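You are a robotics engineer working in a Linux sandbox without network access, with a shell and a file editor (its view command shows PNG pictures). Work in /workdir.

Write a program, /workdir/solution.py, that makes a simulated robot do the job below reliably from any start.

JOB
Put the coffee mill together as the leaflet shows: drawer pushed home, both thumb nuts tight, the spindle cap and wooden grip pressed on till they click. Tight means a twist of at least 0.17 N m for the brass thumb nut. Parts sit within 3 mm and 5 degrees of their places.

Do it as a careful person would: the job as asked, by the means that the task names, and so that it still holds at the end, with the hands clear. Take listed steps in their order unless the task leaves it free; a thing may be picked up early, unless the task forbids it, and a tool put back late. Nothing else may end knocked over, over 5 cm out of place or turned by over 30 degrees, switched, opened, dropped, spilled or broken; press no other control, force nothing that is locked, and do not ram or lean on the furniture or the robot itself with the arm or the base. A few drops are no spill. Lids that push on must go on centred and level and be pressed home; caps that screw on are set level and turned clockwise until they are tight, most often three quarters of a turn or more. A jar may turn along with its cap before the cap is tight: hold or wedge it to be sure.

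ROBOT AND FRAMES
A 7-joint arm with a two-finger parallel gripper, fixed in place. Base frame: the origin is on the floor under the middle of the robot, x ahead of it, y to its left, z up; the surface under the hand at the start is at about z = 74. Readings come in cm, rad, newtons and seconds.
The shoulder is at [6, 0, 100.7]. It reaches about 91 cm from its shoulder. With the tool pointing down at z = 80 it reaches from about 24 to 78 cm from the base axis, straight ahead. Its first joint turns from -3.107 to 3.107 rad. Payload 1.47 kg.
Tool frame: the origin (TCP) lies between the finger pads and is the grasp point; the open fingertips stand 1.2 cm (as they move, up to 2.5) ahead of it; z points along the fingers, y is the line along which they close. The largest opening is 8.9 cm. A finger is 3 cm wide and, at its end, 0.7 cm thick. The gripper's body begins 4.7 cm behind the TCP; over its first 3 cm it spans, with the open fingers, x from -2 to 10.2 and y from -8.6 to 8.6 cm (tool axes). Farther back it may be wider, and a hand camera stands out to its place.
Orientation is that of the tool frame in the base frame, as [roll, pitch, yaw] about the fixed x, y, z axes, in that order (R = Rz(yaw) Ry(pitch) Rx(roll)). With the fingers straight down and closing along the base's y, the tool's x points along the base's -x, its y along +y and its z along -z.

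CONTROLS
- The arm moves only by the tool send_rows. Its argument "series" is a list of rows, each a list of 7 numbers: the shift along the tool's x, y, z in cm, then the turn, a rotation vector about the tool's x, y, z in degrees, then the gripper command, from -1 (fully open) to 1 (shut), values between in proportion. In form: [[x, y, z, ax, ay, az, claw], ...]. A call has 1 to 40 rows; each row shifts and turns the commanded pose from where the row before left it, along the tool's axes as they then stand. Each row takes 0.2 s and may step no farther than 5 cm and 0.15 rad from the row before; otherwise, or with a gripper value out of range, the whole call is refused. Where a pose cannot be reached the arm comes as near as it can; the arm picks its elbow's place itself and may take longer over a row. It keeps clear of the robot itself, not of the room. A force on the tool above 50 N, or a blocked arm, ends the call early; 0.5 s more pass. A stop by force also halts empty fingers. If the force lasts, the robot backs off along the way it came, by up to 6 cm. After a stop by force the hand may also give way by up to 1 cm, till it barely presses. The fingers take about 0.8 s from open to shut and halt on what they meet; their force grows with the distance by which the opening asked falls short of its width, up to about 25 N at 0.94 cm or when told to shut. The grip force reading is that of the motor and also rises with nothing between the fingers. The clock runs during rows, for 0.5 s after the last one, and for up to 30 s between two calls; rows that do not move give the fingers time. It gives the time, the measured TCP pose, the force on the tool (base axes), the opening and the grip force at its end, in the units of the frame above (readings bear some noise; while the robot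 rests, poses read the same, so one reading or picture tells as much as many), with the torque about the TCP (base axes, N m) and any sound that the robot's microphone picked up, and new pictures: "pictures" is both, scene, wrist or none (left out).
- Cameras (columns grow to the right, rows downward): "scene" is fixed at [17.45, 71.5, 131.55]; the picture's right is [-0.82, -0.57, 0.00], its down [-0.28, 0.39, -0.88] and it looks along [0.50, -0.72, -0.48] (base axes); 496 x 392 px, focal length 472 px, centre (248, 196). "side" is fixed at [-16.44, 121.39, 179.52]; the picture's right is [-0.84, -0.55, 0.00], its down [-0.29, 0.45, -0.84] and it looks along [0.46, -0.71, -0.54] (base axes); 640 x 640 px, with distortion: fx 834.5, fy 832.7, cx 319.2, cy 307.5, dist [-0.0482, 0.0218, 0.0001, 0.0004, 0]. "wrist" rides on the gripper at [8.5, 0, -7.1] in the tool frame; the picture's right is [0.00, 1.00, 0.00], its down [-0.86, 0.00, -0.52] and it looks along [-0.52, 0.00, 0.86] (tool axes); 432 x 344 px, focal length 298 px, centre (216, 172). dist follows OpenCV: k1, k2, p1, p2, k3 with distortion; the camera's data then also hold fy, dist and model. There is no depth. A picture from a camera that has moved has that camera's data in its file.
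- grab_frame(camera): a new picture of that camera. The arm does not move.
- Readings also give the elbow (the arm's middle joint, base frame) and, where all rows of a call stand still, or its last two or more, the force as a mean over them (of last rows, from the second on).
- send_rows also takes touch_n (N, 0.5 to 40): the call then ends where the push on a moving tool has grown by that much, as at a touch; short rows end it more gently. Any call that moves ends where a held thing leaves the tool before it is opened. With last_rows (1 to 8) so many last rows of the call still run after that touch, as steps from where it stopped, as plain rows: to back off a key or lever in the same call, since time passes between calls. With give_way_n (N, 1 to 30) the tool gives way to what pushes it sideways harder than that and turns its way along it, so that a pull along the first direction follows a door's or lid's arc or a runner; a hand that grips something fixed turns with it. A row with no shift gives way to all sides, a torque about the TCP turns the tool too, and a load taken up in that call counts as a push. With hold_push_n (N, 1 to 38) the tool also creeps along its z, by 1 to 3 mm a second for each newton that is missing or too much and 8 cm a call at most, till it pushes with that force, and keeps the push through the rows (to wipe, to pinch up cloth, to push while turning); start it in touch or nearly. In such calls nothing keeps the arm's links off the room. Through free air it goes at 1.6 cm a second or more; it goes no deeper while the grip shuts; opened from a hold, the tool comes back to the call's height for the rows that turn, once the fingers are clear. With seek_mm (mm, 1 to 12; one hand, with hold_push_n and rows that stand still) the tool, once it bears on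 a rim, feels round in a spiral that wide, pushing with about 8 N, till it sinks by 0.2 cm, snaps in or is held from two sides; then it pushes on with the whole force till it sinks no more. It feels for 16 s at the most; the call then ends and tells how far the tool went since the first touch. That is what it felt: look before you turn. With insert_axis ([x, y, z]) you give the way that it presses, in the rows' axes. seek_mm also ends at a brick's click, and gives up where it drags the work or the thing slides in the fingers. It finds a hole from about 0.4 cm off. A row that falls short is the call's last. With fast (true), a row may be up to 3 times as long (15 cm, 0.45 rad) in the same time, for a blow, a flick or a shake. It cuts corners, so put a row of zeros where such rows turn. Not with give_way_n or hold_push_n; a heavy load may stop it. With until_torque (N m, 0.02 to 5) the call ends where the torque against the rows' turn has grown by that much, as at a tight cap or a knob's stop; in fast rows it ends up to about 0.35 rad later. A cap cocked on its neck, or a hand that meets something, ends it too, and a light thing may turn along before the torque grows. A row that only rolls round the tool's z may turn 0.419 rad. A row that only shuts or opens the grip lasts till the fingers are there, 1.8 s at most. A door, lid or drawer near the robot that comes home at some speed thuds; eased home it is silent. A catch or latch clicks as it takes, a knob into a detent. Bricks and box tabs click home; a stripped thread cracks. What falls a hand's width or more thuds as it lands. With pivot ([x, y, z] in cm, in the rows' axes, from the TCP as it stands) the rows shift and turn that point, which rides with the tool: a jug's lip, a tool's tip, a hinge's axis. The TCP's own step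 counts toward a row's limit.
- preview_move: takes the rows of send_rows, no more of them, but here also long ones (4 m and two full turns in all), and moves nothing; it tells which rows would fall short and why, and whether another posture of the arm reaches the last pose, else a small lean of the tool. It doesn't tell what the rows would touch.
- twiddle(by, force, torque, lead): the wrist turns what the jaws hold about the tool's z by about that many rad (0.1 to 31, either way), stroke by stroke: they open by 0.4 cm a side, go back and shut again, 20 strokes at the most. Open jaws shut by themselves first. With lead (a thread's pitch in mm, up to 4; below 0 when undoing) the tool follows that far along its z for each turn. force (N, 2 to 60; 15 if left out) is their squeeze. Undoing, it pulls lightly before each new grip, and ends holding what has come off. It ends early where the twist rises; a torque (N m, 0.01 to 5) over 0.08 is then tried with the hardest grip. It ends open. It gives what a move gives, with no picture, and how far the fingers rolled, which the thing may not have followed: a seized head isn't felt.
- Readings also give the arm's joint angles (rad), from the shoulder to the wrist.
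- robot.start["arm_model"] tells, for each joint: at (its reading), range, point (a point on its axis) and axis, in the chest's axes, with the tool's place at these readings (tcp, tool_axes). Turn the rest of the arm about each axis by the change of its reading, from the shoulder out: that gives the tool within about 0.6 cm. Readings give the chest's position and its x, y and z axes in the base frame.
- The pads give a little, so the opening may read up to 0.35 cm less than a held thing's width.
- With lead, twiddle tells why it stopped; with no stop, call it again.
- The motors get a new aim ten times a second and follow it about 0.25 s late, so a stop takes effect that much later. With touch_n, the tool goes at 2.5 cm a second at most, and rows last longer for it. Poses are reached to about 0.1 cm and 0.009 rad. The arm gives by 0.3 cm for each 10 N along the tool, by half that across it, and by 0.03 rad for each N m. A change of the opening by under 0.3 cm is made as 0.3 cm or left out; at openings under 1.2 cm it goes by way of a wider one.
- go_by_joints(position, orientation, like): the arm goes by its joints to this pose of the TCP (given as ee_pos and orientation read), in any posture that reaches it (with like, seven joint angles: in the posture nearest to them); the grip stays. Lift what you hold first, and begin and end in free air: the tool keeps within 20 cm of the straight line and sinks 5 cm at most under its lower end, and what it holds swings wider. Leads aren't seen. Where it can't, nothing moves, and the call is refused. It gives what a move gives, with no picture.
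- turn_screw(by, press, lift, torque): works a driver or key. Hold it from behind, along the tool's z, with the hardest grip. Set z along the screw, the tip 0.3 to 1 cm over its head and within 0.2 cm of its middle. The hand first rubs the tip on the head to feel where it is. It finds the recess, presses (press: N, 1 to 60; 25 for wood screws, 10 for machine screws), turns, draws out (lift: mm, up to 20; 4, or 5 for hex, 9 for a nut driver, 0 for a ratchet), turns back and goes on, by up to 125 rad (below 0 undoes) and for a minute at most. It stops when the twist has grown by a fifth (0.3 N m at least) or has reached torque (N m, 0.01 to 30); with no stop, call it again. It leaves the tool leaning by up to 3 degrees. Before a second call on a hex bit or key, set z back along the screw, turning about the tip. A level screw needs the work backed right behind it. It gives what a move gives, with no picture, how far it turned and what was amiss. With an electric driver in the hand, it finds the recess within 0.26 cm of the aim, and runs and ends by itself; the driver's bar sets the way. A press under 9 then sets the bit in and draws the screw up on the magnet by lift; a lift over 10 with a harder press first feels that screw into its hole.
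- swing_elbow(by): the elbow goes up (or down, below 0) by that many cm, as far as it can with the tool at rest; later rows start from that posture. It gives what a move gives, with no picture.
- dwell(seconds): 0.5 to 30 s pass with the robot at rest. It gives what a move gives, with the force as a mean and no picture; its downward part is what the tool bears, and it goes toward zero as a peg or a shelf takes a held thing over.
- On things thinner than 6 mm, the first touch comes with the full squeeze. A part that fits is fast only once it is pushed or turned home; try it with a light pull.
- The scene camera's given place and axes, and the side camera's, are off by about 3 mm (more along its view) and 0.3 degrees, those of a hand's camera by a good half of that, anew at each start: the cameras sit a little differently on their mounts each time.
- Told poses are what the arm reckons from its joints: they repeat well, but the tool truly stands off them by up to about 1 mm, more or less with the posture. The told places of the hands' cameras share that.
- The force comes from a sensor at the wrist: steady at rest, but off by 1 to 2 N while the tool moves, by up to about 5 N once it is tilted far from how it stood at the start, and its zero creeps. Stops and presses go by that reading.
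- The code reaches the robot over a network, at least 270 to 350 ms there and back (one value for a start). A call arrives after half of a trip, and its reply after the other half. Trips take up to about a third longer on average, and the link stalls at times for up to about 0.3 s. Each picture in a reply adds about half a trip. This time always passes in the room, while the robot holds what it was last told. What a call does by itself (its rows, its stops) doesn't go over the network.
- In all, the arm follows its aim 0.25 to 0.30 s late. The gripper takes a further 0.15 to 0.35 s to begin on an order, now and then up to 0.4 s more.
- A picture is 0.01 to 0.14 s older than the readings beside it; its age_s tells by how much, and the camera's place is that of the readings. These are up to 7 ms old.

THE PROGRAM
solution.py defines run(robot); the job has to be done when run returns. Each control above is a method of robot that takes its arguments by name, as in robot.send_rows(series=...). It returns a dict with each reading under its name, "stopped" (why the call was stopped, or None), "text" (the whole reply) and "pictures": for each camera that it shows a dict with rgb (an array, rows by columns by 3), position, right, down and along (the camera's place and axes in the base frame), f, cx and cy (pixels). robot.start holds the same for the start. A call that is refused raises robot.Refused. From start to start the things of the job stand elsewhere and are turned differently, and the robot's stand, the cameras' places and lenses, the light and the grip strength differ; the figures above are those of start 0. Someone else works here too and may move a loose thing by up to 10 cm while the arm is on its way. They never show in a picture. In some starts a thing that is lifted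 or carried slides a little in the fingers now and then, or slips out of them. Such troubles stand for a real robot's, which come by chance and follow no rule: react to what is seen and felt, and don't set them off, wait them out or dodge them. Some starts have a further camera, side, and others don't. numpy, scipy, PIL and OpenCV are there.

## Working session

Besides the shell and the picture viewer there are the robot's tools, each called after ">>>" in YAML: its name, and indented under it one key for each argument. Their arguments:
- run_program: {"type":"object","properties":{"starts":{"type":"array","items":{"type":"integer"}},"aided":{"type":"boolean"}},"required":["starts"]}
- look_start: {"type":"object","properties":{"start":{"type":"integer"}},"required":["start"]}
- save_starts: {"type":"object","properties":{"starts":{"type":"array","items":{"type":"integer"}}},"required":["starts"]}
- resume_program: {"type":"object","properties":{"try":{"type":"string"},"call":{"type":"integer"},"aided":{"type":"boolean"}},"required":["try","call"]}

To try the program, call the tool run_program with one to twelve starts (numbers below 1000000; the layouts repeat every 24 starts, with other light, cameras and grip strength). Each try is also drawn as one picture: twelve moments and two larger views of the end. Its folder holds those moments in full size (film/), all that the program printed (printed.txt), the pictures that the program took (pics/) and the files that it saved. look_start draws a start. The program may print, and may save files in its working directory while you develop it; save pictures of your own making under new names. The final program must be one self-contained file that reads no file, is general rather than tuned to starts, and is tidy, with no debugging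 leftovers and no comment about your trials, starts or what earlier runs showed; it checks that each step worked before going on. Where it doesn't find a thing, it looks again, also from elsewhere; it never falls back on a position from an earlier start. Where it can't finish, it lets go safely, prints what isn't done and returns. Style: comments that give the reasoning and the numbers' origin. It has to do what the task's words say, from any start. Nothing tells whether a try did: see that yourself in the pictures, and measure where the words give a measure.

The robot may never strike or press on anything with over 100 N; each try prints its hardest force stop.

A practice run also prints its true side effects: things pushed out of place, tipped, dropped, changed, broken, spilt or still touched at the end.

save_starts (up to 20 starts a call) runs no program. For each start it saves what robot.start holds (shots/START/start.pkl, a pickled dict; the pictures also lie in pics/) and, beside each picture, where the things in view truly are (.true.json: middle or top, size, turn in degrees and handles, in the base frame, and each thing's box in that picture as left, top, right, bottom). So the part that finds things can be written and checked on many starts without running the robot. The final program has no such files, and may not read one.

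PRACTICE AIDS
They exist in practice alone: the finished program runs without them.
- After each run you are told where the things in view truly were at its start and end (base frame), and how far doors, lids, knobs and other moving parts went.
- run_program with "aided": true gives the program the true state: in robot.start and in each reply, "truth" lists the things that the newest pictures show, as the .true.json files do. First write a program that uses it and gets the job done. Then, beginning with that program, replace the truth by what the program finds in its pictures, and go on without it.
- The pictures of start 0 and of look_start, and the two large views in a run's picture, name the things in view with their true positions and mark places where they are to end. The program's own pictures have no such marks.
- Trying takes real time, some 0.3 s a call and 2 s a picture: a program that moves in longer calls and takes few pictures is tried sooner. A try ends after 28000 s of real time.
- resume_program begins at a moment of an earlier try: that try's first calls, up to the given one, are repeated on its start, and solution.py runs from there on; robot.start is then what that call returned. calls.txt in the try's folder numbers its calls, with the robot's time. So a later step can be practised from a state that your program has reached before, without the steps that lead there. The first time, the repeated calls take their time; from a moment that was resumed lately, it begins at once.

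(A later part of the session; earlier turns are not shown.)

```bash
cd /workdir; cat > tmp/tab.py <<'E'
import json,glob,pickle,collections
R=collections.defaultdict(list)
for s in list(range(28))+[48,49,50,51]:
    T={}
    for f in glob.glob(f'shots/{s}/pics/*.true.json'):
        for t in json.load(open(f))['things']:
            T[(t['name'],tuple(t['centre']))]=t
    d=pickle.load(open(f'shots/{s}/start.pkl','rb'))
    print(s,d['ee_pos'],d['orientation'],d['chest position'],list(d['pictures']),[ (d['pictures'][c]['rgb'].shape,d['pictures'][c]['f']) for c in ('wrist','scene')],d['pictures']['scene']['position'])
    for k,t in sorted(T.items()): R[t['name']].append((s,t['centre'],t['yaw'],t['tilt']))
for n,l in R.items():
    print(n)
    print('  '+'; '.join(f"{s}:{c[0]},{c[1]},{c[2]} y{y:.0f} t{t}" for s,c,y,t in l))
E
python3 tmp/tab.py
```

```text
0 [38.95, 5.59, 107.71] [3.141, 0.0, -3.14] [0.0, 0.01, 100.7] ['scene', 'wrist', 'side'] [((344, 432, 3), 298.1), ((392, 496, 3), 471.6)] [ 17.45  71.5  131.55]
1 [41.25, 24.3, 108.38] [3.141, 0.0, 3.142] [-0.01, -0.02, 100.68] ['scene', 'wrist', 'side'] [((344, 432, 3), 298.1), ((392, 496, 3), 538.5)] [ -7.39  73.27 113.31]
2 [43.51, 13.92, 105.79] [-3.141, 0.0, 3.141] [0.02, 0.02, 100.68] ['scene', 'wrist', 'side'] [((344, 432, 3), 298.1), ((392, 496, 3), 436.6)] [ 13.85 -88.   115.19]
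3 [44.08, -30.25, 104.57] [-3.14, 0.0, -3.14] [-0.0, 0.0, 100.7] ['scene', 'wrist', 'side'] [((344, 432, 3), 298.1), ((392, 496, 3), 505.8)] [ -5.64  60.19 130.45]
4 [38.35, -8.43, 112.44] [-3.142, 0.0, 3.141] [-0.0, -0.01, 100.7] ['scene', 'wrist', 'side'] [((344, 432, 3), 298.1), ((392, 496, 3), 538.5)] [ -0.71  60.13 111.92]
5 [39.36, -24.37, 108.78] [-3.14, -0.002, -3.142] [-0.0, -0.01, 100.7] ['scene', 'wrist', 'side'] [((344, 432, 3), 298.1), ((392, 496, 3), 484.8)] [ -6.05  65.55 123.18]
6 [35.32, 34.05, 109.92] [3.142, 0.0, 3.141] [-0.0, -0.0, 100.69] ['scene', 'wrist', 'side'] [((344, 432, 3), 298.1), ((392, 496, 3), 406.7)] [ -7.93 -95.12 108.97]
7 [36.99, -3.93, 109.55] [-3.14, 0.0, -3.14] [-0.0, 0.02, 100.7] ['scene', 'wrist', 'side'] [((344, 432, 3), 298.1), ((392, 496, 3), 538.5)] [  5.86 102.06 147.52]
8 [35.39, 24.67, 111.3] [-3.142, 0.0, 3.142] [-0.0, -0.02, 100.7] ['scene', 'wrist', 'side'] [((344, 432, 3), 298.1), ((392, 496, 3), 438.0)] [ 13.54 -95.68 128.92]
9 [35.16, -24.16, 112.93] [3.141, 0.0, -3.142] [-0.01, -0.01, 100.71] ['scene', 'wrist', 'side'] [((344, 432, 3), 298.1), ((392, 496, 3), 498.6)] [-15.72  59.19 111.85]
10 [33.64, 38.65, 102.99] [-3.14, -0.002, 3.138] [0.01, 0.0, 100.7] ['scene', 'wrist', 'side'] [((344, 432, 3), 298.1), ((392, 496, 3), 414.8)] [  0.16 -86.86 111.28]
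11 [36.02, 13.71, 103.48] [3.142, 0.0, -3.14] [0.01, 0.0, 100.71] ['scene', 'wrist', 'side'] [((344, 432, 3), 298.1), ((392, 496, 3), 496.0)] [ 14.13  78.91 116.23]
12 [44.27, 4.38, 107.18] [3.141, 0.0, -3.141] [0.01, -0.0, 100.69] ['scene', 'wrist', 'side'] [((344, 432, 3), 298.1), ((392, 496, 3), 520.1)] [  9.35  71.34 114.73]
13 [45.24, -22.43, 104.93] [-3.142, 0.0, 3.141] [0.0, -0.0, 100.7] ['scene', 'wrist', 'side'] [((344, 432, 3), 298.1), ((392, 496, 3), 538.5)] [-12.86 105.98 132.11]
14 [44.57, 23.77, 104.55] [3.141, 0.0, -3.141] [-0.01, 0.0, 100.69] ['scene', 'wrist', 'side'] [((344, 432, 3), 298.1), ((392, 496, 3), 470.6)] [ -8.89  50.14 124.96]
15 [39.88, 21.05, 106.23] [3.142, -0.002, -3.14] [0.0, 0.01, 100.69] ['scene', 'wrist', 'side'] [((344, 432, 3), 298.1), ((392, 496, 3), 538.5)] [ 14.3  117.31 141.62]
16 [37.75, 10.61, 110.55] [3.141, 0.002, -3.138] [0.0, -0.01, 100.71] ['scene', 'wrist', 'side'] [((344, 432, 3), 298.1), ((392, 496, 3), 492.0)] [ -3.93  77.81 118.21]
17 [33.48, 27.79, 112.41] [3.141, 0.0, 3.141] [0.01, 0.0, 100.69] ['scene', 'wrist', 'side'] [((344, 432, 3), 298.1), ((392, 496, 3), 538.5)] [-28.47  70.99 147.54]
18 [44.02, -28.66, 110.43] [-3.142, 0.002, 3.141] [0.0, 0.01, 100.7] ['scene', 'wrist', 'side'] [((344, 432, 3), 298.1), ((392, 496, 3), 476.1)] [ 13.57  68.83 129.98]
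19 [38.87, 25.18, 111.13] [3.141, 0.001, -3.14] [0.02, 0.01, 100.7] ['scene', 'wrist', 'side'] [((344, 432, 3), 298.1), ((392, 496, 3), 482.1)] [ 19.06  91.57 128.8 ]
20 [46.58, -14.23, 103.35] [3.14, 0.002, -3.14] [0.02, 0.0, 100.7] ['scene', 'wrist', 'side'] [((344, 432, 3), 298.1), ((392, 496, 3), 538.5)] [  4.49 123.97 132.35]
21 [37.86, 25.72, 112.07] [-3.141, 0.0, -3.141] [0.01, -0.02, 100.69] ['scene', 'wrist', 'side'] [((344, 432, 3), 298.1), ((392, 496, 3), 537.6)] [ -8.57  66.16 118.56]
22 [38.83, -2.27, 108.9] [-3.14, 0.0, 3.142] [-0.0, 0.0, 100.71] ['scene', 'wrist', 'side'] [((344, 432, 3), 298.1), ((392, 496, 3), 538.5)] [-12.45 100.86 127.3 ]
23 [36.72, 38.76, 109.05] [-3.141, 0.0, 3.142] [0.01, -0.01, 100.69] ['scene', 'wrist', 'side'] [((344, 432, 3), 298.1), ((392, 496, 3), 538.5)] [  2.14 124.06 123.46]
24 [47.23, 24.8, 110.8] [-3.141, 0.0, -3.142] [0.01, -0.01, 100.69] ['scene', 'wrist', 'side'] [((344, 432, 3), 298.1), ((392, 496, 3), 510.0)] [  7.85  66.46 129.53]
25 [41.59, 30.21, 103.33] [-3.141, 0.0, -3.14] [-0.01, 0.01, 100.7] ['scene', 'wrist', 'side'] [((344, 432, 3), 298.1), ((392, 496, 3), 538.5)] [-13.81  66.96 114.66]
26 [44.36, -29.74, 103.05] [-3.141, 0.001, -3.14] [0.01, -0.01, 100.7] ['scene', 'wrist', 'side'] [((344, 432, 3), 298.1), ((392, 496, 3), 437.5)] [ 14.17 -88.99 111.61]
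27 [42.94, -7.25, 108.63] [-3.14, 0.0, 3.141] [-0.02, -0.01, 100.7] ['scene', 'wrist', 'side'] [((344, 432, 3), 298.1), ((392, 496, 3), 506.5)] [  3.8   73.57 115.43]
48 [31.19, 41.94, 106.06] [3.142, 0.0, -3.14] [0.0, 0.03, 100.69] ['scene', 'wrist', 'side'] [((344, 432, 3), 298.1), ((392, 496, 3), 517.1)] [ -2.87  71.78 116.78]
49 [38.12, 8.99, 108.14] [-3.141, 0.0, 3.141] [-0.01, -0.0, 100.71] ['scene', 'wrist', 'side'] [((344, 432, 3), 298.1), ((392, 496, 3), 518.8)] [  7.22  84.37 108.54]
50 [39.48, -26.51, 109.83] [-3.142, 0.002, 3.142] [-0.01, 0.02, 100.7] ['scene', 'wrist', 'side'] [((344, 432, 3), 298.1), ((392, 496, 3), 481.6)] [ 37.07 -96.72 118.89]
51 [41.9, -29.33, 104.1] [-3.14, 0.0, -3.142] [-0.01, 0.01, 100.7] ['scene', 'wrist', 'side'] [((344, 432, 3), 298.1), ((392, 496, 3), 494.6)] [ -2.09  64.66 127.85]
bean hopper
  0:80.6,31.7,76.5 y-128 t11; 1:71.5,41.1,76.6 y-82 t12; 2:82.0,31.4,76.9 y-6 t0; 3:76.3,31.8,76.9 y92 t0; 4:70.8,15.5,76.9 y-72 t0; 5:78.0,33.0,76.9 y-135 t0; 6:81.5,19.1,76.5 y-85 t10; 7:72.3,22.8,76.9 y-90 t0; 8:76.7,26.8,76.5 y17 t10; 9:72.3,31.0,76.6 y102 t13; 10:80.5,21.0,76.6 y-149 t12; 11:78.3,27.8,76.9 y89 t0; 12:78.3,27.6,76.1 y23 t0; 13:72.3,27.8,76.9 y-90 t0; 14:77.0,25.1,76.7 y-151 t15; 15:78.9,43.0,76.9 y-153 t0; 16:70.4,37.7,76.9 y90 t0; 17:78.2,20.8,76.9 y114 t0; 18:76.5,22.7,76.9 y48 t0; 19:72.9,42.4,76.9 y-80 t0; 20:77.3,46.2,76.6 y55 t11; 21:81.0,32.4,76.5 y-87 t11; 22:77.2,29.1,76.9 y-135 t0; 23:71.3,46.3,76.6 y72 t12; 24:80.6,31.7,76.5 y-128 t11; 25:71.5,41.1,76.6 y-82 t12; 26:82.0,31.4,76.9 y-6 t0; 27:76.3,31.8,76.9 y92 t0; 48:80.6,31.7,76.5 y-128 t11; 49:71.5,41.1,76.6 y-82 t12; 50:82.0,31.4,76.9 y-6 t0; 51:76.3,31.8,76.9 y92 t0
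bearing bush
  0:58.4,31.3,74.7 y79 t0; 1:59.8,44.0,74.7 y110 t0; 2:59.8,32.2,75.5 y39 t0; 3:55.2,39.8,74.7 y-72 t0; 4:56.6,15.4,75.5 y129 t0; 5:54.3,45.7,74.7 y-12 t0; 6:57.6,8.0,75.5 y-104 t0; 7:55.2,34.7,74.7 y19 t0; 8:48.5,23.6,75.5 y-99 t0; 9:58.8,13.3,75.5 y-19 t0; 10:57.0,20.0,75.5 y-90 t0; 11:47.2,32.2,75.0 y-68 t55; 12:59.4,12.4,75.5 y16 t0; 13:57.0,20.0,75.5 y-90 t0; 14:52.4,30.0,74.7 y175 t0; 15:53.4,42.4,75.5 y43 t0; 16:48.1,49.5,74.7 y179 t0; 17:54.1,28.8,74.7 y-151 t0; 18:56.3,30.8,74.7 y162 t0; 19:49.2,42.6,75.5 y-78 t0; 20:53.8,43.8,75.5 y110 t0; 21:56.0,31.6,75.5 y-93 t0; 22:47.6,35.4,74.8 y98 t4; 23:59.9,31.7,75.5 y154 t0; 24:58.4,31.3,74.7 y79 t0; 25:59.8,44.0,74.7 y110 t0; 26:59.8,32.2,75.5 y39 t0; 27:55.2,39.8,74.7 y-72 t0; 48:58.4,31.3,74.7 y79 t0; 49:59.8,44.0,74.7 y110 t0; 50:59.8,32.2,75.5 y39 t0; 51:55.2,39.8,74.7 y-72 t0
brass pillar
  0:68.5,24.8,77.1 y-10 t0; 0:69.6,33.1,76.3 y31 t0; 1:62.5,8.8,76.3 y-126 t0; 1:70.0,28.4,77.1 y61 t0; 2:66.9,8.9,77.1 y108 t0; 2:69.9,41.5,76.3 y-94 t0; 3:70.8,16.9,77.1 y96 t0; 3:77.1,16.9,77.1 y162 t0; 4:61.5,1.0,77.1 y-67 t0; 4:61.9,28.1,74.8 y-180 t90; 5:65.1,10.1,74.8 y-2 t90; 5:66.7,44.4,76.3 y-177 t0; 6:62.9,30.8,76.3 y-173 t0; 6:66.6,29.7,76.3 y27 t0; 7:69.4,1.3,76.3 y-19 t0; 7:81.6,22.3,76.3 y-170 t0; 8:65.6,-3.4,76.3 y36 t0; 8:68.1,4.9,77.1 y3 t0; 9:61.0,28.4,77.1 y-2 t0; 9:67.4,14.2,77.1 y-49 t0; 10:69.5,16.6,77.1 y-133 t0; 10:74.1,38.9,76.3 y139 t0; 11:71.5,15.5,77.1 y82 t0; 11:76.3,16.9,77.1 y161 t0; 12:63.6,27.8,76.3 y-13 t0; 12:68.4,16.1,77.1 y-50 t0; 13:70.6,38.7,76.3 y28 t0; 13:73.3,6.6,76.3 y100 t0; 14:65.7,11.3,77.1 y-56 t0; 14:73.1,2.1,77.1 y25 t0; 15:73.0,25.8,77.1 y161 t0; 15:73.9,15.1,76.3 y-161 t0; 16:66.2,51.0,76.3 y-14 t0; 16:71.1,47.4,76.3 y87 t0; 17:61.7,17.2,77.1 y164 t0; 17:65.3,29.7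,76.3 y25 t0; 18:64.4,28.4,76.3 y-98 t0; 18:65.2,33.5,76.3 y110 t0; 19:62.3,50.8,76.3 y74 t0; 19:66.6,16.3,76.3 y89 t0; 20:64.7,44.3,77.1 y27 t0; 20:80.8,32.6,76.3 y123 t0; 21:74.2,8.6,77.1 y91 t0; 21:77.0,19.4,77.1 y-103 t0; 22:66.0,29.5,77.1 y125 t0; 22:68.5,17.0,77.1 y-147 t0; 23:69.0,24.5,77.1 y131 t0; 23:81.3,34.3,76.3 y-136 t0; 24:68.5,24.8,77.1 y-10 t0; 24:69.6,33.1,76.3 y31 t0; 25:62.5,8.8,76.3 y-126 t0; 25:70.0,28.4,77.1 y61 t0; 26:66.9,8.9,77.1 y108 t0; 26:69.9,41.5,76.3 y-94 t0; 27:70.8,16.9,77.1 y96 t0; 27:77.1,16.9,77.1 y162 t0; 48:68.5,24.8,77.1 y-10 t0; 48:69.6,33.1,76.3 y31 t0; 49:62.5,8.8,76.3 y-126 t0; 49:70.0,28.4,77.1 y61 t0; 50:66.9,8.9,77.1 y108 t0; 50:69.9,41.5,76.3 y-94 t0; 51:70.8,16.9,77.1 y96 t0; 51:77.1,16.9,77.1 y162 t0
coffee mill
  0:70.3,-8.8,81.9 y-91 t0; 1:67.5,-3.1,81.9 y87 t0; 2:70.5,-8.4,81.9 y-90 t0; 3:68.3,-5.2,81.9 y90 t0; 4:59.0,-15.0,81.9 y173 t0; 5:65.1,-1.0,81.9 y-161 t0; 6:64.6,-16.3,81.9 y-31 t0; 7:70.8,-9.5,81.9 y-177 t0; 8:70.3,-16.9,81.9 y-90 t0; 9:63.6,-12.5,81.9 y170 t0; 10:67.5,-6.0,81.9 y-90 t0; 11:72.9,-3.9,81.9 y5 t0; 12:58.6,-15.0,81.9 y-77 t0; 13:68.6,-6.4,81.9 y-93 t0; 14:63.3,-15.0,81.9 y176 t0; 15:70.1,3.0,81.9 y-98 t0; 16:67.5,4.0,81.9 y-90 t0; 17:67.3,-17.4,81.9 y89 t0; 18:65.0,-15.0,81.9 y-159 t0; 19:59.6,4.1,81.9 y-93 t0; 20:65.4,6.4,81.9 y-12 t0; 21:68.2,-4.2,81.9 y-88 t0; 22:67.7,-6.2,81.9 y-92 t0; 23:65.2,4.0,81.9 y16 t0; 24:70.3,-8.8,81.9 y-91 t0; 25:67.5,-3.1,81.9 y87 t0; 26:70.5,-8.4,81.9 y-90 t0; 27:68.3,-5.2,81.9 y90 t0; 48:70.3,-8.8,81.9 y-91 t0; 49:67.5,-3.1,81.9 y87 t0; 50:70.5,-8.4,81.9 y-90 t0; 51:68.3,-5.2,81.9 y90 t0
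coil spring
  0:70.1,3.9,75.8 y165 t0; 1:70.6,9.8,75.0 y24 t0; 2:67.7,23.1,75.8 y31 t0; 3:65.7,33.5,75.8 y147 t0; 4:74.6,-0.6,75.8 y63 t0; 5:67.4,21.4,75.8 y-163 t0; 6:68.3,8.8,75.8 y2 t0; 7:61.9,36.4,75.0 y-152 t0; 8:64.8,24.3,75.8 y-118 t0; 9:63.1,33.3,75.0 y159 t0; 10:68.6,5.2,75.0 y15 t0; 11:62.8,38.7,75.0 y-161 t0; 12:71.4,11.0,75.8 y-165 t0; 13:61.9,26.2,75.8 y46 t0; 14:82.0,6.7,75.0 y-165 t0; 15:73.3,31.7,75.8 y71 t0; 16:69.7,14.9,75.0 y-176 t0; 17:65.1,-3.5,75.0 y-156 t0; 18:62.6,-0.5,75.8 y-107 t0; 19:62.3,43.0,75.8 y91 t0; 20:69.0,35.2,75.8 y68 t0; 21:69.2,17.6,75.8 y-163 t0; 22:65.5,41.3,75.0 y-163 t0; 23:70.5,29.4,75.8 y166 t0; 24:70.1,3.9,75.8 y165 t0; 25:70.6,9.8,75.0 y24 t0; 26:67.7,23.1,75.8 y31 t0; 27:65.7,33.5,75.8 y147 t0; 48:70.1,3.9,75.8 y165 t0; 49:70.6,9.8,75.0 y24 t0; 50:67.7,23.1,75.8 y31 t0; 51:65.7,33.5,75.8 y147 t0
crank handle
  0:63.5,-31.0,76.4 y-90 t0; 1:58.5,-21.0,76.4 y-90 t0; 2:63.5,-26.0,76.4 y-90 t0; 3:58.5,-26.0,76.4 y-90 t0; 4:58.5,-36.0,76.4 y-90 t0; 5:58.5,-21.0,76.4 y-90 t0; 6:58.5,-36.0,76.4 y-90 t0; 7:59.0,-28.2,76.4 y-94 t0; 8:57.5,-34.2,76.4 y-81 t0; 9:58.3,-32.2,76.4 y-90 t0; 10:58.1,-26.5,76.4 y-89 t0; 11:58.5,-26.0,76.4 y-90 t0; 12:59.5,-36.9,76.4 y129 t0; 13:58.5,-26.0,76.4 y-90 t0; 14:58.8,-33.8,76.4 y-104 t0; 15:63.5,-16.0,76.4 y-90 t0; 16:59.4,-13.0,76.4 y-54 t0; 17:61.8,-33.9,76.4 y95 t0; 18:59.9,-36.0,76.4 y-99 t0; 19:58.5,-16.0,76.4 y-90 t0; 20:58.4,-10.7,76.1 y97 t6; 21:58.5,-26.0,76.4 y-90 t0; 22:58.5,-26.0,76.4 y-90 t0; 23:56.4,-18.3,76.4 y-90 t0; 24:63.5,-31.0,76.4 y-90 t0; 25:58.5,-21.0,76.4 y-90 t0; 26:63.5,-26.0,76.4 y-90 t0; 27:58.5,-26.0,76.4 y-90 t0; 48:63.5,-31.0,76.4 y-90 t0; 49:58.5,-21.0,76.4 y-90 t0; 50:63.5,-26.0,76.4 y-90 t0; 51:58.5,-26.0,76.4 y-90 t0
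fibre washer
  0:57.0,-29.0,75.7 y-90 t0; 1:52.0,-19.0,75.7 y-90 t0; 2:57.0,-24.0,75.7 y-90 t0; 3:52.0,-24.0,75.7 y-90 t0; 4:52.0,-34.0,75.7 y-90 t0; 5:52.0,-19.0,75.7 y-90 t0; 6:52.0,-34.0,75.7 y-90 t0; 7:52.0,-29.0,75.7 y-90 t0; 8:51.7,-34.6,75.7 y-90 t0; 9:51.8,-30.2,75.7 y-90 t0; 10:51.5,-24.6,75.7 y-89 t0; 11:52.0,-24.0,75.7 y-90 t0; 12:52.0,-34.0,75.7 y-90 t0; 13:52.0,-24.0,75.7 y-90 t0; 14:52.0,-34.0,75.7 y-90 t0; 15:57.0,-14.0,75.7 y-90 t0; 16:52.0,-14.0,75.7 y-90 t0; 17:52.0,-34.0,75.7 y-90 t0; 18:52.0,-34.0,75.7 y-90 t0; 19:52.0,-14.0,75.7 y-90 t0; 20:51.2,-14.6,75.7 y-91 t0; 21:52.0,-24.0,75.7 y-90 t0; 22:52.0,-24.0,75.7 y-90 t0; 23:50.5,-14.2,75.7 y-87 t0; 24:57.0,-29.0,75.7 y-90 t0; 25:52.0,-19.0,75.7 y-90 t0; 26:57.0,-24.0,75.7 y-90 t0; 27:52.0,-24.0,75.7 y-90 t0; 48:57.0,-29.0,75.7 y-90 t0; 49:52.0,-19.0,75.7 y-90 t0; 50:57.0,-24.0,75.7 y-90 t0; 51:52.0,-24.0,75.7 y-90 t0
hopper lid
  0:69.4,-27.5,75.9 y105 t0; 0:80.1,-31.2,75.9 y-90 t0; 1:67.3,-21.2,75.9 y-90 t0; 1:75.1,-21.2,75.9 y-90 t0; 2:72.3,-26.2,75.9 y-90 t0; 2:80.1,-26.2,75.9 y-90 t0; 3:65.0,-22.0,75.9 y-93 t0; 3:75.1,-26.2,75.9 y-90 t0; 4:67.3,-36.2,75.9 y-90 t0; 4:75.1,-36.2,75.9 y-90 t0; 5:67.3,-21.2,75.9 y-90 t0; 5:75.1,-21.2,75.9 y-90 t0; 6:67.3,-36.2,75.9 y-90 t0; 6:75.1,-36.2,75.9 y-90 t0; 7:67.3,-31.2,75.9 y-90 t0; 7:75.1,-31.2,75.9 y-90 t0; 8:67.0,-36.7,75.9 y-90 t0; 8:74.8,-36.7,75.9 y-90 t0; 9:67.1,-32.4,75.9 y-90 t0; 9:74.9,-32.4,75.9 y-90 t0; 10:65.6,-22.6,75.9 y-118 t0; 10:74.7,-26.4,75.9 y-89 t0; 11:65.6,-26.0,75.9 y-74 t0; 11:75.1,-26.2,75.9 y-90 t0; 12:67.3,-36.2,75.9 y-90 t0; 12:73.8,-32.3,75.9 y90 t0; 13:67.3,-26.2,75.9 y-90 t0; 13:75.1,-26.2,75.9 y-90 t0; 14:67.3,-36.2,75.9 y-90 t0; 14:75.1,-36.2,75.9 y-90 t0; 15:72.3,-16.2,75.9 y-90 t0; 15:80.1,-16.2,75.9 y-90 t0; 16:67.3,-16.2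,75.9 y-90 t0; 16:75.1,-16.2,75.9 y-90 t0; 17:67.3,-36.2,75.9 y-90 t0; 17:75.1,-36.2,75.9 y-90 t0; 18:67.3,-36.2,75.9 y-90 t0; 18:75.1,-36.2,75.9 y-90 t0; 19:64.4,-13.2,75.9 y-82 t0; 19:75.1,-16.2,75.9 y-90 t0; 20:66.5,-17.1,75.9 y-91 t0; 20:74.3,-17.3,75.9 y-91 t0; 21:67.3,-26.2,75.9 y-90 t0; 21:75.1,-26.2,75.9 y-90 t0; 22:66.2,-27.3,75.9 y-129 t0; 22:75.1,-26.2,75.9 y-90 t0; 23:64.0,-13.5,75.9 y-111 t0; 23:73.7,-15.1,75.9 y-87 t0; 24:69.4,-27.5,75.9 y105 t0; 24:80.1,-31.2,75.9 y-90 t0; 25:67.3,-21.2,75.9 y-90 t0; 25:75.1,-21.2,75.9 y-90 t0; 26:72.3,-26.2,75.9 y-90 t0; 26:80.1,-26.2,75.9 y-90 t0; 27:65.0,-22.0,75.9 y-93 t0; 27:75.1,-26.2,75.9 y-90 t0; 48:69.4,-27.5,75.9 y105 t0; 48:80.1,-31.2,75.9 y-90 t0; 49:67.3,-21.2,75.9 y-90 t0; 49:75.1,-21.2,75.9 y-90 t0; 50:72.3,-26.2,75.9 y-90 t0; 50:80.1,-26.2,75.9 y-90 t0; 51:65.0,-22.0,75.9 y-93 t0; 51:75.1,-26.2,75.9 y-90 t0
iron bridge
  0:56.0,16.0,76.0 y-90 t0; 1:51.0,26.0,76.0 y-90 t0; 2:56.0,21.0,76.0 y-90 t0; 3:51.0,21.0,76.0 y-90 t0; 4:51.0,11.0,76.0 y-90 t0; 5:51.0,26.0,76.0 y-90 t0; 6:51.0,11.0,76.0 y-90 t0; 7:51.0,16.0,76.0 y-90 t0; 8:51.0,11.0,76.0 y-90 t0; 9:51.0,16.0,76.0 y-90 t0; 10:51.0,21.0,76.0 y-90 t0; 11:51.0,21.0,76.0 y-90 t0; 12:51.0,11.0,76.0 y-90 t0; 13:51.0,21.0,76.0 y-90 t0; 14:51.0,11.0,76.0 y-90 t0; 15:56.0,31.0,76.0 y-90 t0; 16:51.0,31.0,76.0 y-90 t0; 17:51.0,11.0,76.0 y-90 t0; 18:51.0,11.0,76.0 y-90 t0; 19:51.0,31.0,76.0 y-90 t0; 20:51.0,31.0,76.0 y-90 t0; 21:51.0,21.0,76.0 y-90 t0; 22:51.0,21.0,76.0 y-90 t0; 23:51.0,31.0,76.0 y-90 t0; 24:56.0,16.0,76.0 y-90 t0; 25:51.0,26.0,76.0 y-90 t0; 26:56.0,21.0,76.0 y-90 t0; 27:51.0,21.0,76.0 y-90 t0; 48:56.0,16.0,76.0 y-90 t0; 49:51.0,26.0,76.0 y-90 t0; 50:56.0,21.0,76.0 y-90 t0; 51:51.0,21.0,76.0 y-90 t0
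mill drawer
  0:73.2,-55.0,76.9 y104 t5; 1:68.7,-42.9,77.0 y-2 t7; 2:69.8,-43.3,77.2 y98 t0; 3:58.1,-48.5,77.0 y-82 t6; 4:64.0,-54.3,77.2 y115 t0; 5:64.1,-40.6,77.2 y28 t0; 6:68.2,-59.9,77.0 y130 t4; 7:70.2,-51.2,77.2 y-77 t0; 8:64.9,-55.3,77.2 y11 t0; 9:70.3,-46.4,77.2 y-90 t0; 10:69.3,-49.3,77.0 y42 t5; 11:63.2,-38.7,77.2 y-89 t0; 12:60.7,-50.9,77.2 y4 t0; 13:70.7,-39.4,77.2 y85 t0; 14:68.3,-58.2,77.0 y13 t6; 15:68.4,-35.9,77.2 y-111 t0; 16:66.2,-33.5,77.2 y-41 t0; 17:68.6,-52.9,77.2 y96 t0; 18:70.5,-50.2,77.2 y-90 t0; 19:69.8,-31.9,77.2 y-81 t0; 20:69.3,-31.2,77.2 y-91 t0; 21:70.0,-45.2,77.2 y-21 t0; 22:61.9,-49.4,77.0 y-124 t4; 23:65.5,-36.3,77.2 y96 t9; 24:73.2,-55.0,76.9 y104 t5; 25:68.7,-42.9,77.0 y-2 t7; 26:69.8,-43.3,77.2 y98 t0; 27:58.1,-48.5,77.0 y-82 t6; 48:73.2,-55.0,76.9 y104 t5; 49:68.7,-42.9,77.0 y-2 t7; 50:69.8,-43.3,77.2 y98 t0; 51:58.1,-48.5,77.0 y-82 t6
mill spindle
  0:74.5,5.5,81.4 y-90 t0; 1:69.5,15.5,81.4 y-90 t0; 2:74.5,10.5,81.4 y-90 t0; 3:69.5,10.5,81.4 y-90 t0; 4:69.5,0.5,81.4 y-90 t0; 5:69.5,15.5,81.4 y-90 t0; 6:69.5,0.5,81.4 y-90 t0; 7:69.5,5.5,81.4 y-90 t0; 8:69.5,0.5,81.4 y-90 t0; 9:69.5,5.5,81.4 y-90 t0; 10:69.5,10.5,81.4 y-90 t0; 11:69.5,10.5,81.4 y-90 t0; 12:69.5,0.5,81.4 y-90 t0; 13:69.5,10.5,81.4 y-90 t0; 14:69.5,0.5,81.4 y-90 t0; 15:74.5,20.5,81.4 y-90 t0; 16:69.5,20.5,81.4 y-90 t0; 17:69.5,0.5,81.4 y-90 t0; 18:69.5,0.5,81.4 y-90 t0; 19:69.5,20.5,81.4 y-90 t0; 20:69.5,20.5,81.4 y-90 t0; 21:69.5,10.5,81.4 y-90 t0; 22:69.5,10.5,81.4 y-90 t0; 23:69.5,20.5,81.4 y-90 t0; 24:74.5,5.5,81.4 y-90 t0; 25:69.5,15.5,81.4 y-90 t0; 26:74.5,10.5,81.4 y-90 t0; 27:69.5,10.5,81.4 y-90 t0; 48:74.5,5.5,81.4 y-90 t0; 49:69.5,15.5,81.4 y-90 t0; 50:74.5,10.5,81.4 y-90 t0; 51:69.5,10.5,81.4 y-90 t0
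ring burr
  0:75.4,10.9,76.1 y180 t0; 1:71.9,21.6,76.1 y140 t0; 2:77.0,19.3,76.1 y-95 t0; 3:61.7,40.9,75.3 y7 t0; 4:81.5,22.2,75.3 y179 t0; 5:63.6,38.8,76.1 y-41 t0; 6:75.0,6.5,76.1 y-90 t0; 7:62.2,22.0,76.1 y15 t0; 8:73.7,5.9,76.1 y-63 t0; 9:75.7,2.7,76.1 y25 t0; 10:75.2,9.0,76.1 y-9 t0; 11:75.7,9.2,76.1 y96 t0; 12:81.5,11.5,75.3 y-7 t0; 13:73.3,16.7,76.1 y145 t0; 14:73.1,9.0,76.1 y149 t0; 15:84.7,26.7,75.9 y-130 t20; 16:80.1,34.0,75.8 y-5 t16; 17:68.6,8.1,76.1 y71 t0; 18:75.9,7.7,76.1 y-162 t0; 19:75.9,14.1,75.3 y127 t0; 20:77.5,27.1,76.1 y1 t0; 21:67.6,43.5,75.3 y142 t0; 22:75.9,10.8,76.1 y129 t0; 23:75.4,18.8,76.1 y132 t0; 24:75.4,10.9,76.1 y180 t0; 25:71.9,21.6,76.1 y140 t0; 26:77.0,19.3,76.1 y-95 t0; 27:61.7,40.9,75.3 y7 t0; 48:75.4,10.9,76.1 y180 t0; 49:71.9,21.6,76.1 y140 t0; 50:77.0,19.3,76.1 y-95 t0; 51:61.7,40.9,75.3 y7 t0
setting wheel
  0:61.5,8.0,75.8 y-90 t0; 1:56.5,18.0,75.8 y-90 t0; 2:61.5,13.0,75.8 y-90 t0; 3:56.5,13.0,75.8 y-90 t0; 4:56.5,3.0,75.8 y-90 t0; 5:56.5,18.0,75.8 y-90 t0; 6:56.5,3.0,75.8 y-90 t0; 7:56.5,8.0,75.8 y-90 t0; 8:56.5,3.0,75.8 y-90 t0; 9:56.5,8.0,75.8 y-90 t0; 10:56.5,13.0,75.8 y-90 t0; 11:56.5,13.0,75.8 y-90 t0; 12:56.5,3.0,75.8 y-90 t0; 13:56.5,13.0,75.8 y-90 t0; 14:56.5,3.0,75.8 y-90 t0; 15:61.5,23.0,75.8 y-90 t0; 16:56.5,23.0,75.8 y-90 t0; 17:56.5,3.0,75.8 y-90 t0; 18:56.5,3.0,75.8 y-90 t0; 19:56.5,23.0,75.8 y-90 t0; 20:56.5,23.0,75.8 y-90 t0; 21:56.5,13.0,75.8 y-90 t0; 22:56.5,13.0,75.8 y-90 t0; 23:56.5,23.0,75.8 y-90 t0; 24:61.5,8.0,75.8 y-90 t0; 25:56.5,18.0,75.8 y-90 t0; 26:61.5,13.0,75.8 y-90 t0; 27:56.5,13.0,75.8 y-90 t0; 48:61.5,8.0,75.8 y-90 t0; 49:56.5,18.0,75.8 y-90 t0; 50:61.5,13.0,75.8 y-90 t0; 51:56.5,13.0,75.8 y-90 t0
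spring collar
  0:68.0,9.5,75.8 y-90 t0; 1:63.0,19.5,75.8 y-90 t0; 2:68.0,14.5,75.8 y-90 t0; 3:63.0,14.5,75.8 y-90 t0; 4:63.0,4.5,75.8 y-90 t0; 5:63.0,19.5,75.8 y-90 t0; 6:63.0,4.5,75.8 y-90 t0; 7:63.0,9.5,75.8 y-90 t0; 8:63.0,4.5,75.8 y-90 t0; 9:63.0,9.5,75.8 y-90 t0; 10:63.0,14.5,75.8 y-90 t0; 11:63.0,14.5,75.8 y-90 t0; 12:63.0,4.5,75.8 y-90 t0; 13:63.0,14.5,75.8 y-90 t0; 14:63.0,4.5,75.8 y-90 t0; 15:68.0,24.5,75.8 y-90 t0; 16:63.0,24.5,75.8 y-90 t0; 17:63.0,4.5,75.8 y-90 t0; 18:63.0,4.5,75.8 y-90 t0; 19:63.0,24.5,75.8 y-90 t0; 20:63.0,24.5,75.8 y-90 t0; 21:63.0,14.5,75.8 y-90 t0; 22:63.0,14.5,75.8 y-90 t0; 23:63.0,24.5,75.8 y-90 t0; 24:68.0,9.5,75.8 y-90 t0; 25:63.0,19.5,75.8 y-90 t0; 26:68.0,14.5,75.8 y-90 t0; 27:63.0,14.5,75.8 y-90 t0; 48:68.0,9.5,75.8 y-90 t0; 49:63.0,19.5,75.8 y-90 t0; 50:68.0,14.5,75.8 y-90 t0; 51:63.0,14.5,75.8 y-90 t0
```

```bash
cd /workdir; cat > tmp/geo.py <<'E'
import numpy as np, pickle, cv2, json
def ray(c,u,v):
    fy=c.get('fy',c['f'])
    x,y=(u-c['cx'])/c['f'],(v-c['cy'])/fy
    if 'dist' in c:
        K=np.array([[c['f'],0,c['cx']],[0,fy,c['cy']],[0,0,1]])
        x,y=cv2.undistortPoints(np.array([[[u,v]]],float),K,np.array(c['dist'],float))[0,0]
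    d=x*np.array(c['right'])+y*np.array(c['down'])+np.array(c['along'])
    return np.array(c['position']),d/np.linalg.norm(d)
def tri(rays):
    A=np.zeros((3,3));b=np.zeros(3)
    for o,d in rays:
        M=np.eye(3)-np.outer(d,d);A+=M;b+=M@o
    return np.linalg.solve(A,b)
def onz(c,u,v,z):
    o,d=ray(c,u,v);return o+d*(z-o[2])/d[2]
def start(s): return pickle.load(open(f'/workdir/shots/{s}/start.pkl','rb'))
E
cat > tmp/a.py <<'E'
from geo import *
P=start(0)['pictures']
for a,b in zip([(235,176),(332,124),(376,222),(289,286)],[(191,71),(277,49),(313,135),(237,178)]):
    print(tri([ray(P['side'],*a),ray(P['scene'],*b)]))
P=start(2)['pictures']
im=cv2.imread('../shots/2/pics/000_scene.png')[110:310,280:496]
cv2.imwrite('z.png',cv2.resize(im,None,fx=5,fy=5,interpolation=cv2.INTER_CUBIC))
E
cd tmp; python3 a.py
```

```text
[ 96.29637106 -15.98184735 102.51505175]
[100.54993639 -63.49597608  99.47380754]
[ 88.0462834  -68.37365911  70.86270784]
[ 85.15451386 -20.04863044  74.62235881]
```

View /workdir/tmp/z.png

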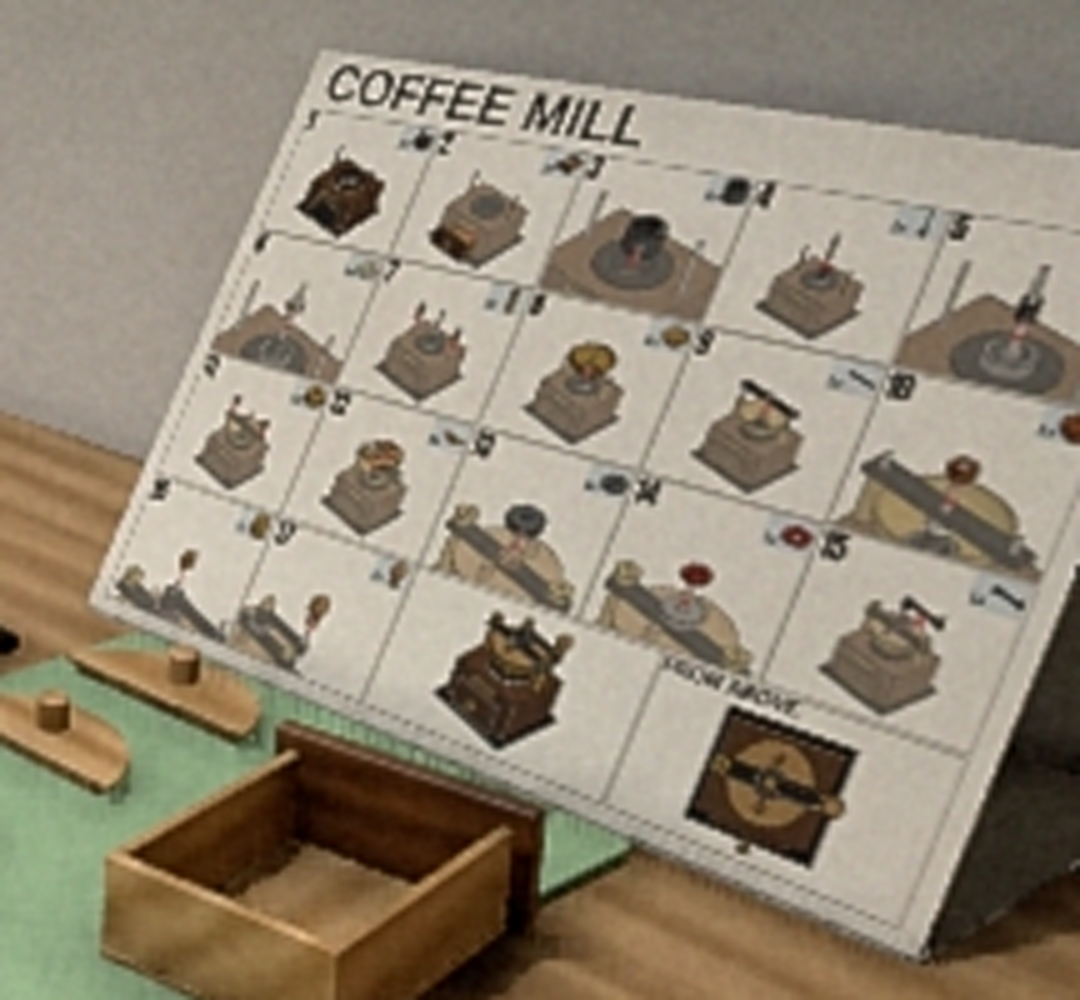

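```bash
cd /workdir; cat > tmp/lib0.py <<'E'
import numpy as np, cv2, pickle, json
from scipy.spatial.transform import Rotation as Rot
CAM_P=np.array([8.5,0,-7.1]); 
CAM_R=np.array([[0,1,0],[-0.856,0,-0.517],[-0.517,0,0.856]]).T
def rz(a): return Rot.from_euler('z',a,degrees=True).as_matrix()
def ry(a): return Rot.from_euler('y',a,degrees=True).as_matrix()
def rx(a): return Rot.from_euler('x',a,degrees=True).as_matrix()
DOWN=np.diag([-1.,1,-1])
def down(yaw=0,pitch=0): return rz(yaw)@ry(-pitch)@DOWN
class Arm:
    def __init__(s,robot):
        s.r=robot; s.take(robot.start); s.g=-1; s.n=0
    def take(s,o):
        s.o=o; s.p=np.array(o['ee_pos'],float); s.R=Rot.from_euler('xyz',o['orientation']).as_matrix(); return o
    def rows(s,wps,step=4.0,turn=0.13):
        rows=[];p,R=s.p,s.R
        for (q,Q) in wps:
            q=np.array(q,float); Q=R if Q is None else Q
            rv=Rot.from_matrix(R.T@Q).as_rotvec()
            n=max(1,int(np.ceil(max(np.linalg.norm(q-p)/step,np.linalg.norm(rv)/turn))))
            d=(q-p)/n; dR=Rot.from_rotvec(rv/n).as_matrix()
            for i in range(n):
                rows.append([*(R.T@d),*np.degrees(rv/n),s.g]); R=R@dR
            p=q
        return [[float(x) for x in r] for r in rows]
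    def go(s,p,R=None,step=4.0,turn=0.13,**k):
        rows=s.rows([(p,R)],step,turn)
        while rows:
            o=s.take(s.r.send_rows(series=rows[:40],**k)); rows=rows[40:]
            if o['stopped']: print('STOP',o['stopped']); break
        return o
    def grip(s,g):
        s.g=g; return s.take(s.r.send_rows(series=[[0,0,0,0,0,0,g]]))
    def look(s,cam='wrist'):
        o=s.r.grab_frame(camera=cam); return o
    def view(s,target,dist,R):
        a=R@CAM_R[:,2]; c=np.array(target)-dist*a
        return s.go(c-R@CAM_P,R)
E
cat tmp/lib0.py > solution.py; cat >> solution.py <<'E'
def run(robot):
    A=Arm(robot)
    o=A.go([50,-20,110],down()); print(o['text'])
    o=A.look(); print(o.keys()); print(o['text'])
    for z,x in ((96,93.5),(89,90.8),(82,88)):
        for y in (-25,-38,-50):
            o=A.view([x,y,z],21,down(0,37)); print(o['text'][:300],o['stopped'])
            A.look()
    A.go([55,-20,110],down())
E
```

```text
(no output)
```

>>> run_program:
  starts: [0]
  aided: true

```text
start 0: the program ran to its end; ended at 24 s after 21 calls; force stops 0; side effects: none; picture: runs/003_start0/film.png
truly, at the start (base frame, cm): coffee mill middle [70.3, -8.8, 81.9], turned -91.0 degrees; ring burr middle [75.4, 10.9, 76.1], turned 180.0 degrees; mill spindle middle [74.5, 5.5, 81.4], turned -90.0 degrees; coil spring middle [70.1, 3.9, 75.8], turned 165.0 degrees; spring collar middle [68.0, 9.5, 75.8], turned -90.0 degrees; bean hopper middle [80.6, 31.7, 76.5], turned -128.0 degrees; brass pillar middle [69.6, 33.1, 76.3], turned 31.0 degrees; hopper lid middle [80.1, -31.2, 75.9], turned -90.0 degrees; brass pillar middle [68.5, 24.8, 77.1], turned -10.0 degrees; hopper lid middle [69.4, -27.5, 75.9], turned 105.0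 degrees; iron bridge middle [56.0, 16.0, 76.0], turned -90.0 degrees; bearing bush middle [58.4, 31.3, 74.7], turned 79.0 degrees; setting wheel middle [61.5, 8.0, 75.8], turned -90.0 degrees; fibre washer middle [57.0, -29.0, 75.7], turned -90.0 degrees; crank handle middle [63.5, -31.0, 76.4], turned -90.0 degrees; mill drawer middle [73.2, -55.0, 76.9], turned 104.0 degrees
truly, at the end (base frame, cm): coffee mill middle [70.3, -8.8, 81.9], turned -91.0 degrees; ring burr middle [75.4, 10.9, 76.1], turned 180.0 degrees; mill spindle middle [74.5, 5.5, 81.4], turned -90.0 degrees; coil spring middle [70.1, 3.9, 75.8], turned 165.0 degrees; spring collar middle [68.0, 9.5, 75.8], turned -90.0 degrees; bean hopper middle [80.6, 31.7, 76.5], turned -128.0 degrees; brass pillar middle [69.6, 33.1, 76.3], turned 31.0 degrees; hopper lid middle [80.1, -31.2, 75.9], turned -90.0 degrees; brass pillar middle [68.5, 24.8, 77.1], turned -10.0 degrees; hopper lid middle [69.4, -27.5, 75.9], turned 105.0 degrees; iron bridge middle [56.0, 16.0, 76.0], turned -90.0 degrees; bearing bush middle [58.4, 31.3, 74.7], turned 79.0 degrees; setting wheel middle [61.5, 8.0, 75.8], turned -90.0 degrees; fibre washer middle [57.0, -29.0, 75.7], turned -90.0 degrees; crank handle middle [63.5, -31.0, 76.4], turned -90.0 degrees; mill drawer middle [73.2, -55.0, 76.9], turned 104.0 degrees
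9.5, 109.11]
out of reach, approached as far a None
t: 8.3
ee_pos: [77.7, -24.32, 104.66]
orientation: [-3.142, 0.511, 3.133]
contact_force: [0.0, 0.0, 0.0]
moment: [0.01, 0.0, 0.0]
opening: 8.88
gripper_force: 0.0
joint angles: [2.22, -1.335, -1.248, 0.955, -1.599, 1.457, -3.065]
elbow: [26.99, -19.4, 109.1]
out of reach, approached as far as the ar None
t: 9.9
ee_pos: [77.72, -24.53, 104.63]
orientation: [3.14, 0.511, 3.133]
contact_force: [-0.1, 0.0, 0.0]
moment: [0.01, -0.02, 0.0]
opening: 8.88
gripper_force: 0.0
joint angles: [2.224, -1.335, -1.25, 0.944, -1.597, 1.457, -3.072]
elbow: [26.98, -19.28, 109.19]
out of reach, approached as far as th None
t: 12.0
ee_pos: [82.39, -25.02, 96.32]
orientation: [-3.136, 0.646, 3.138]
contact_force: [-0.1, -0.1, 0.0]
moment: [0.01, -0.02, 0.0]
opening: 8.88
gripper_force: 0.1
joint angles: [2.215, -1.503, -1.33, 1.002, -1.7, 1.166, -3.056]
elbow: [27.61, -20.19, 103.92]
joints allow a turn about the tool's None
t: 13.6
ee_pos: [82.39, -25.5, 96.25]
orientation: [3.14, 0.653, 3.133]
contact_force: [0.2, 0.1, -0.3]
moment: [-0.01, -0.02, -0.02]
opening: 8.88
gripper_force: 0.1
joint angles: [2.197, -1.426, -1.48, 0.995, -1.546, 1.075, -3.063]
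elbow: [27.18, -20.41, 105.4]
out of reach, approached as far as t None
t: 15.2
ee_pos: [82.38, -25.63, 96.25]
orientation: [3.14, 0.653, 3.133]
contact_force: [-0.1, 0.2, -0.1]
moment: [-0.01, -0.03, -0.02]
opening: 8.88
gripper_force: 0.0
joint angles: [2.197, -1.428, -1.478, 0.991, -1.545, 1.075, -3.067]
elbow: [27.18, -20.41, 105.4]
out of reach, approached as far a None
t: 17.0
ee_pos: [79.56, -24.93, 89.25]
orientation: [-3.137, 0.648, -3.14]
contact_force: [-0.3, 0.4, 0.2]
moment: [-0.02, -0.03, -0.03]
opening: 8.88
gripper_force: 0.0
joint angles: [2.033, -1.529, -1.522, 1.262, -1.662, 0.991, -2.955]
elbow: [23.7, -23.9, 102.19]
joints allow a turn about the too None
t: 18.8
ee_pos: [79.57, -28.64, 89.32]
orientation: [-3.138, 0.646, -3.14]
contact_force: [-0.1, 0.3, -0.1]
moment: [-0.03, -0.03, -0.03]
opening: 8.88
gripper_force: 0.0
joint angles: [2.046, -1.511, -1.548, 1.157, -1.574, 0.972, -3.065]
elbow: [24.1, -23.6, 102.6]
out of reach, approached as far a None
t: 20.3
ee_pos: [79.54, -28.75, 89.3]
orientation: [-3.138, 0.646, -3.141]
contact_force: [-0.2, 0.2, 0.1]
moment: [-0.02, -0.02, -0.02]
opening: 8.88
gripper_force: 0.0
joint angles: [2.046, -1.511, -1.546, 1.155, -1.574, 0.972, -3.067]
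elbow: [24.01, -23.61, 102.58]
out of reach, approached as far None
```

```bash
cd /workdir; ls -R runs/003_start0; head -60 runs/003_start0/printed.txt | cut -c1-600; cat runs/003_start0/calls.txt | cut -c1-200
```

```text
runs/003_start0:
calls.txt
film
film.png
pics
printed.txt
solution.py

runs/003_start0/film:
00_0s.png
01_0s.png
02_6s.png
03_6s.png
04_12s.png
05_12s.png
06_17s.png
07_17s.png
08_24s.png
09_24s.png
10_24s.png
11_24s.png

runs/003_start0/pics:
000_scene.json
000_scene.png
000_side.json
000_side.png
000_wrist.json
000_wrist.png
002_wrist.json
002_wrist.png
005_wrist.json
005_wrist.png
007_wrist.json
007_wrist.png
009_wrist.json
009_wrist.png
012_wrist.json
012_wrist.png
014_wrist.json
014_wrist.png
016_wrist.json
016_wrist.png
018_wrist.json
018_wrist.png
021_wrist.json
021_wrist.png
023_wrist.json
023_wrist.png
t: 2.1
ee_pos: [50.01, -20.02, 110.02]
orientation: [3.14, -0.002, -3.138]
contact_force: [0.1, 0.2, 0.1]
moment: [-0.02, -0.01, -0.01]
opening: 8.88
gripper_force: 0.0
joint angles: [1.536, -0.864, -1.241, 1.56, -0.836, 1.827, -2.967]
elbow: [10.19, -21.28, 121.0]
joints allow a turn about the tool's z of: [6.283, -0.175]
chest position: [0.0, 0.01, 100.7]
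chest axes: [[1.0, 0.0, 0.0], [0.0, 1.0, 0.0], [0.0, 0.0, 1.0]]
dict_keys(['stopped', 'text', 'taken', 'truth', 'pictures'])
taken
t: 6.0
ee_pos: [77.63, -24.31, 104.66]
orientation: [-3.142, 0.511, 3.133]
contact_force: [-0.1, 0.4, 0.0]
moment: [-0.05, -0.03, -0.03]
opening: 8.88
gripper_force: 0.1
joint angles: [2.217, -1.337, -1.246, 0.96, -1.599, 1.457, -3.063]
elbow: [26.88, -19.5, 109.11]
out of reach, approached as far a None
t: 8.3
ee_pos: [77.7, -24.32, 104.66]
orientation: [-3.142, 0.511, 3.133]
contact_force: [0.0, 0.0, 0.0]
moment: [0.01, 0.0, 0.0]
opening: 8.88
gripper_force: 0.0
joint angles: [2.22, -1.335, -1.248, 0.955, -1.599, 1.457, -3.065]
elbow: [26.99, -19.4, 109.1]
out of reach, approached as far as the ar None
t: 9.9
ee_pos: [77.72, -24.53, 104.63]
orientation: [3.14, 0.511, 3.133]
contact_force: [-0.1, 0.0, 0.0]
moment: [0.01, -0.02, 0.0]
opening: 8.88
gripper_force: 0.0
joint angles: [2.224, -1.335, -1.25, 0.944, -1.597, 1.457, -3.072]
elbow: [26.98, -19.28, 109.19]
out of reach, approached as far as th None
t: 12.0
ee_pos: [82.39, -25.02, 96.32]
orientation: [-3.136, 0.646, 3.138]
contact_force: [-0.1, -0.1, 0.0]
moment: [0.01, -0.02, 0.0]
opening: 8.88
gripper_force: 0.1
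joint angles: [2.215, -1.503, -1.33, 1.002, -1.7, 1.166, -3.056]
elbow: [27.61, -20.19, 103.92]
joints allow a turn about the tool's None
t: 13.6
ee_pos: [82.39, -25.5, 96.25]
orientation: [3.14, 0.653, 3.133]
contact_force: [0.2, 0.1, -0.3]
moment: [-0.01, -0.02, -0.02]
opening: 8.88
1 2.1 s send_rows
2 2.5 s grab_frame
3 6.0 s send_rows
4 6.3 s grab_frame
5 8.3 s send_rows
6 8.7 s grab_frame
7 9.9 s send_rows
8 10.2 s grab_frame
9 12.0 s send_rows
10 12.3 s grab_frame
11 13.6 s send_rows
12 13.9 s grab_frame
13 15.2 s send_rows
14 15.5 s grab_frame
15 17.0 s send_rows
16 17.4 s grab_frame
17 18.8 s send_rows
18 19.1 s grab_frame
19 20.3 s send_rows
20 20.6 s grab_frame
21 23.6 s send_rows
```

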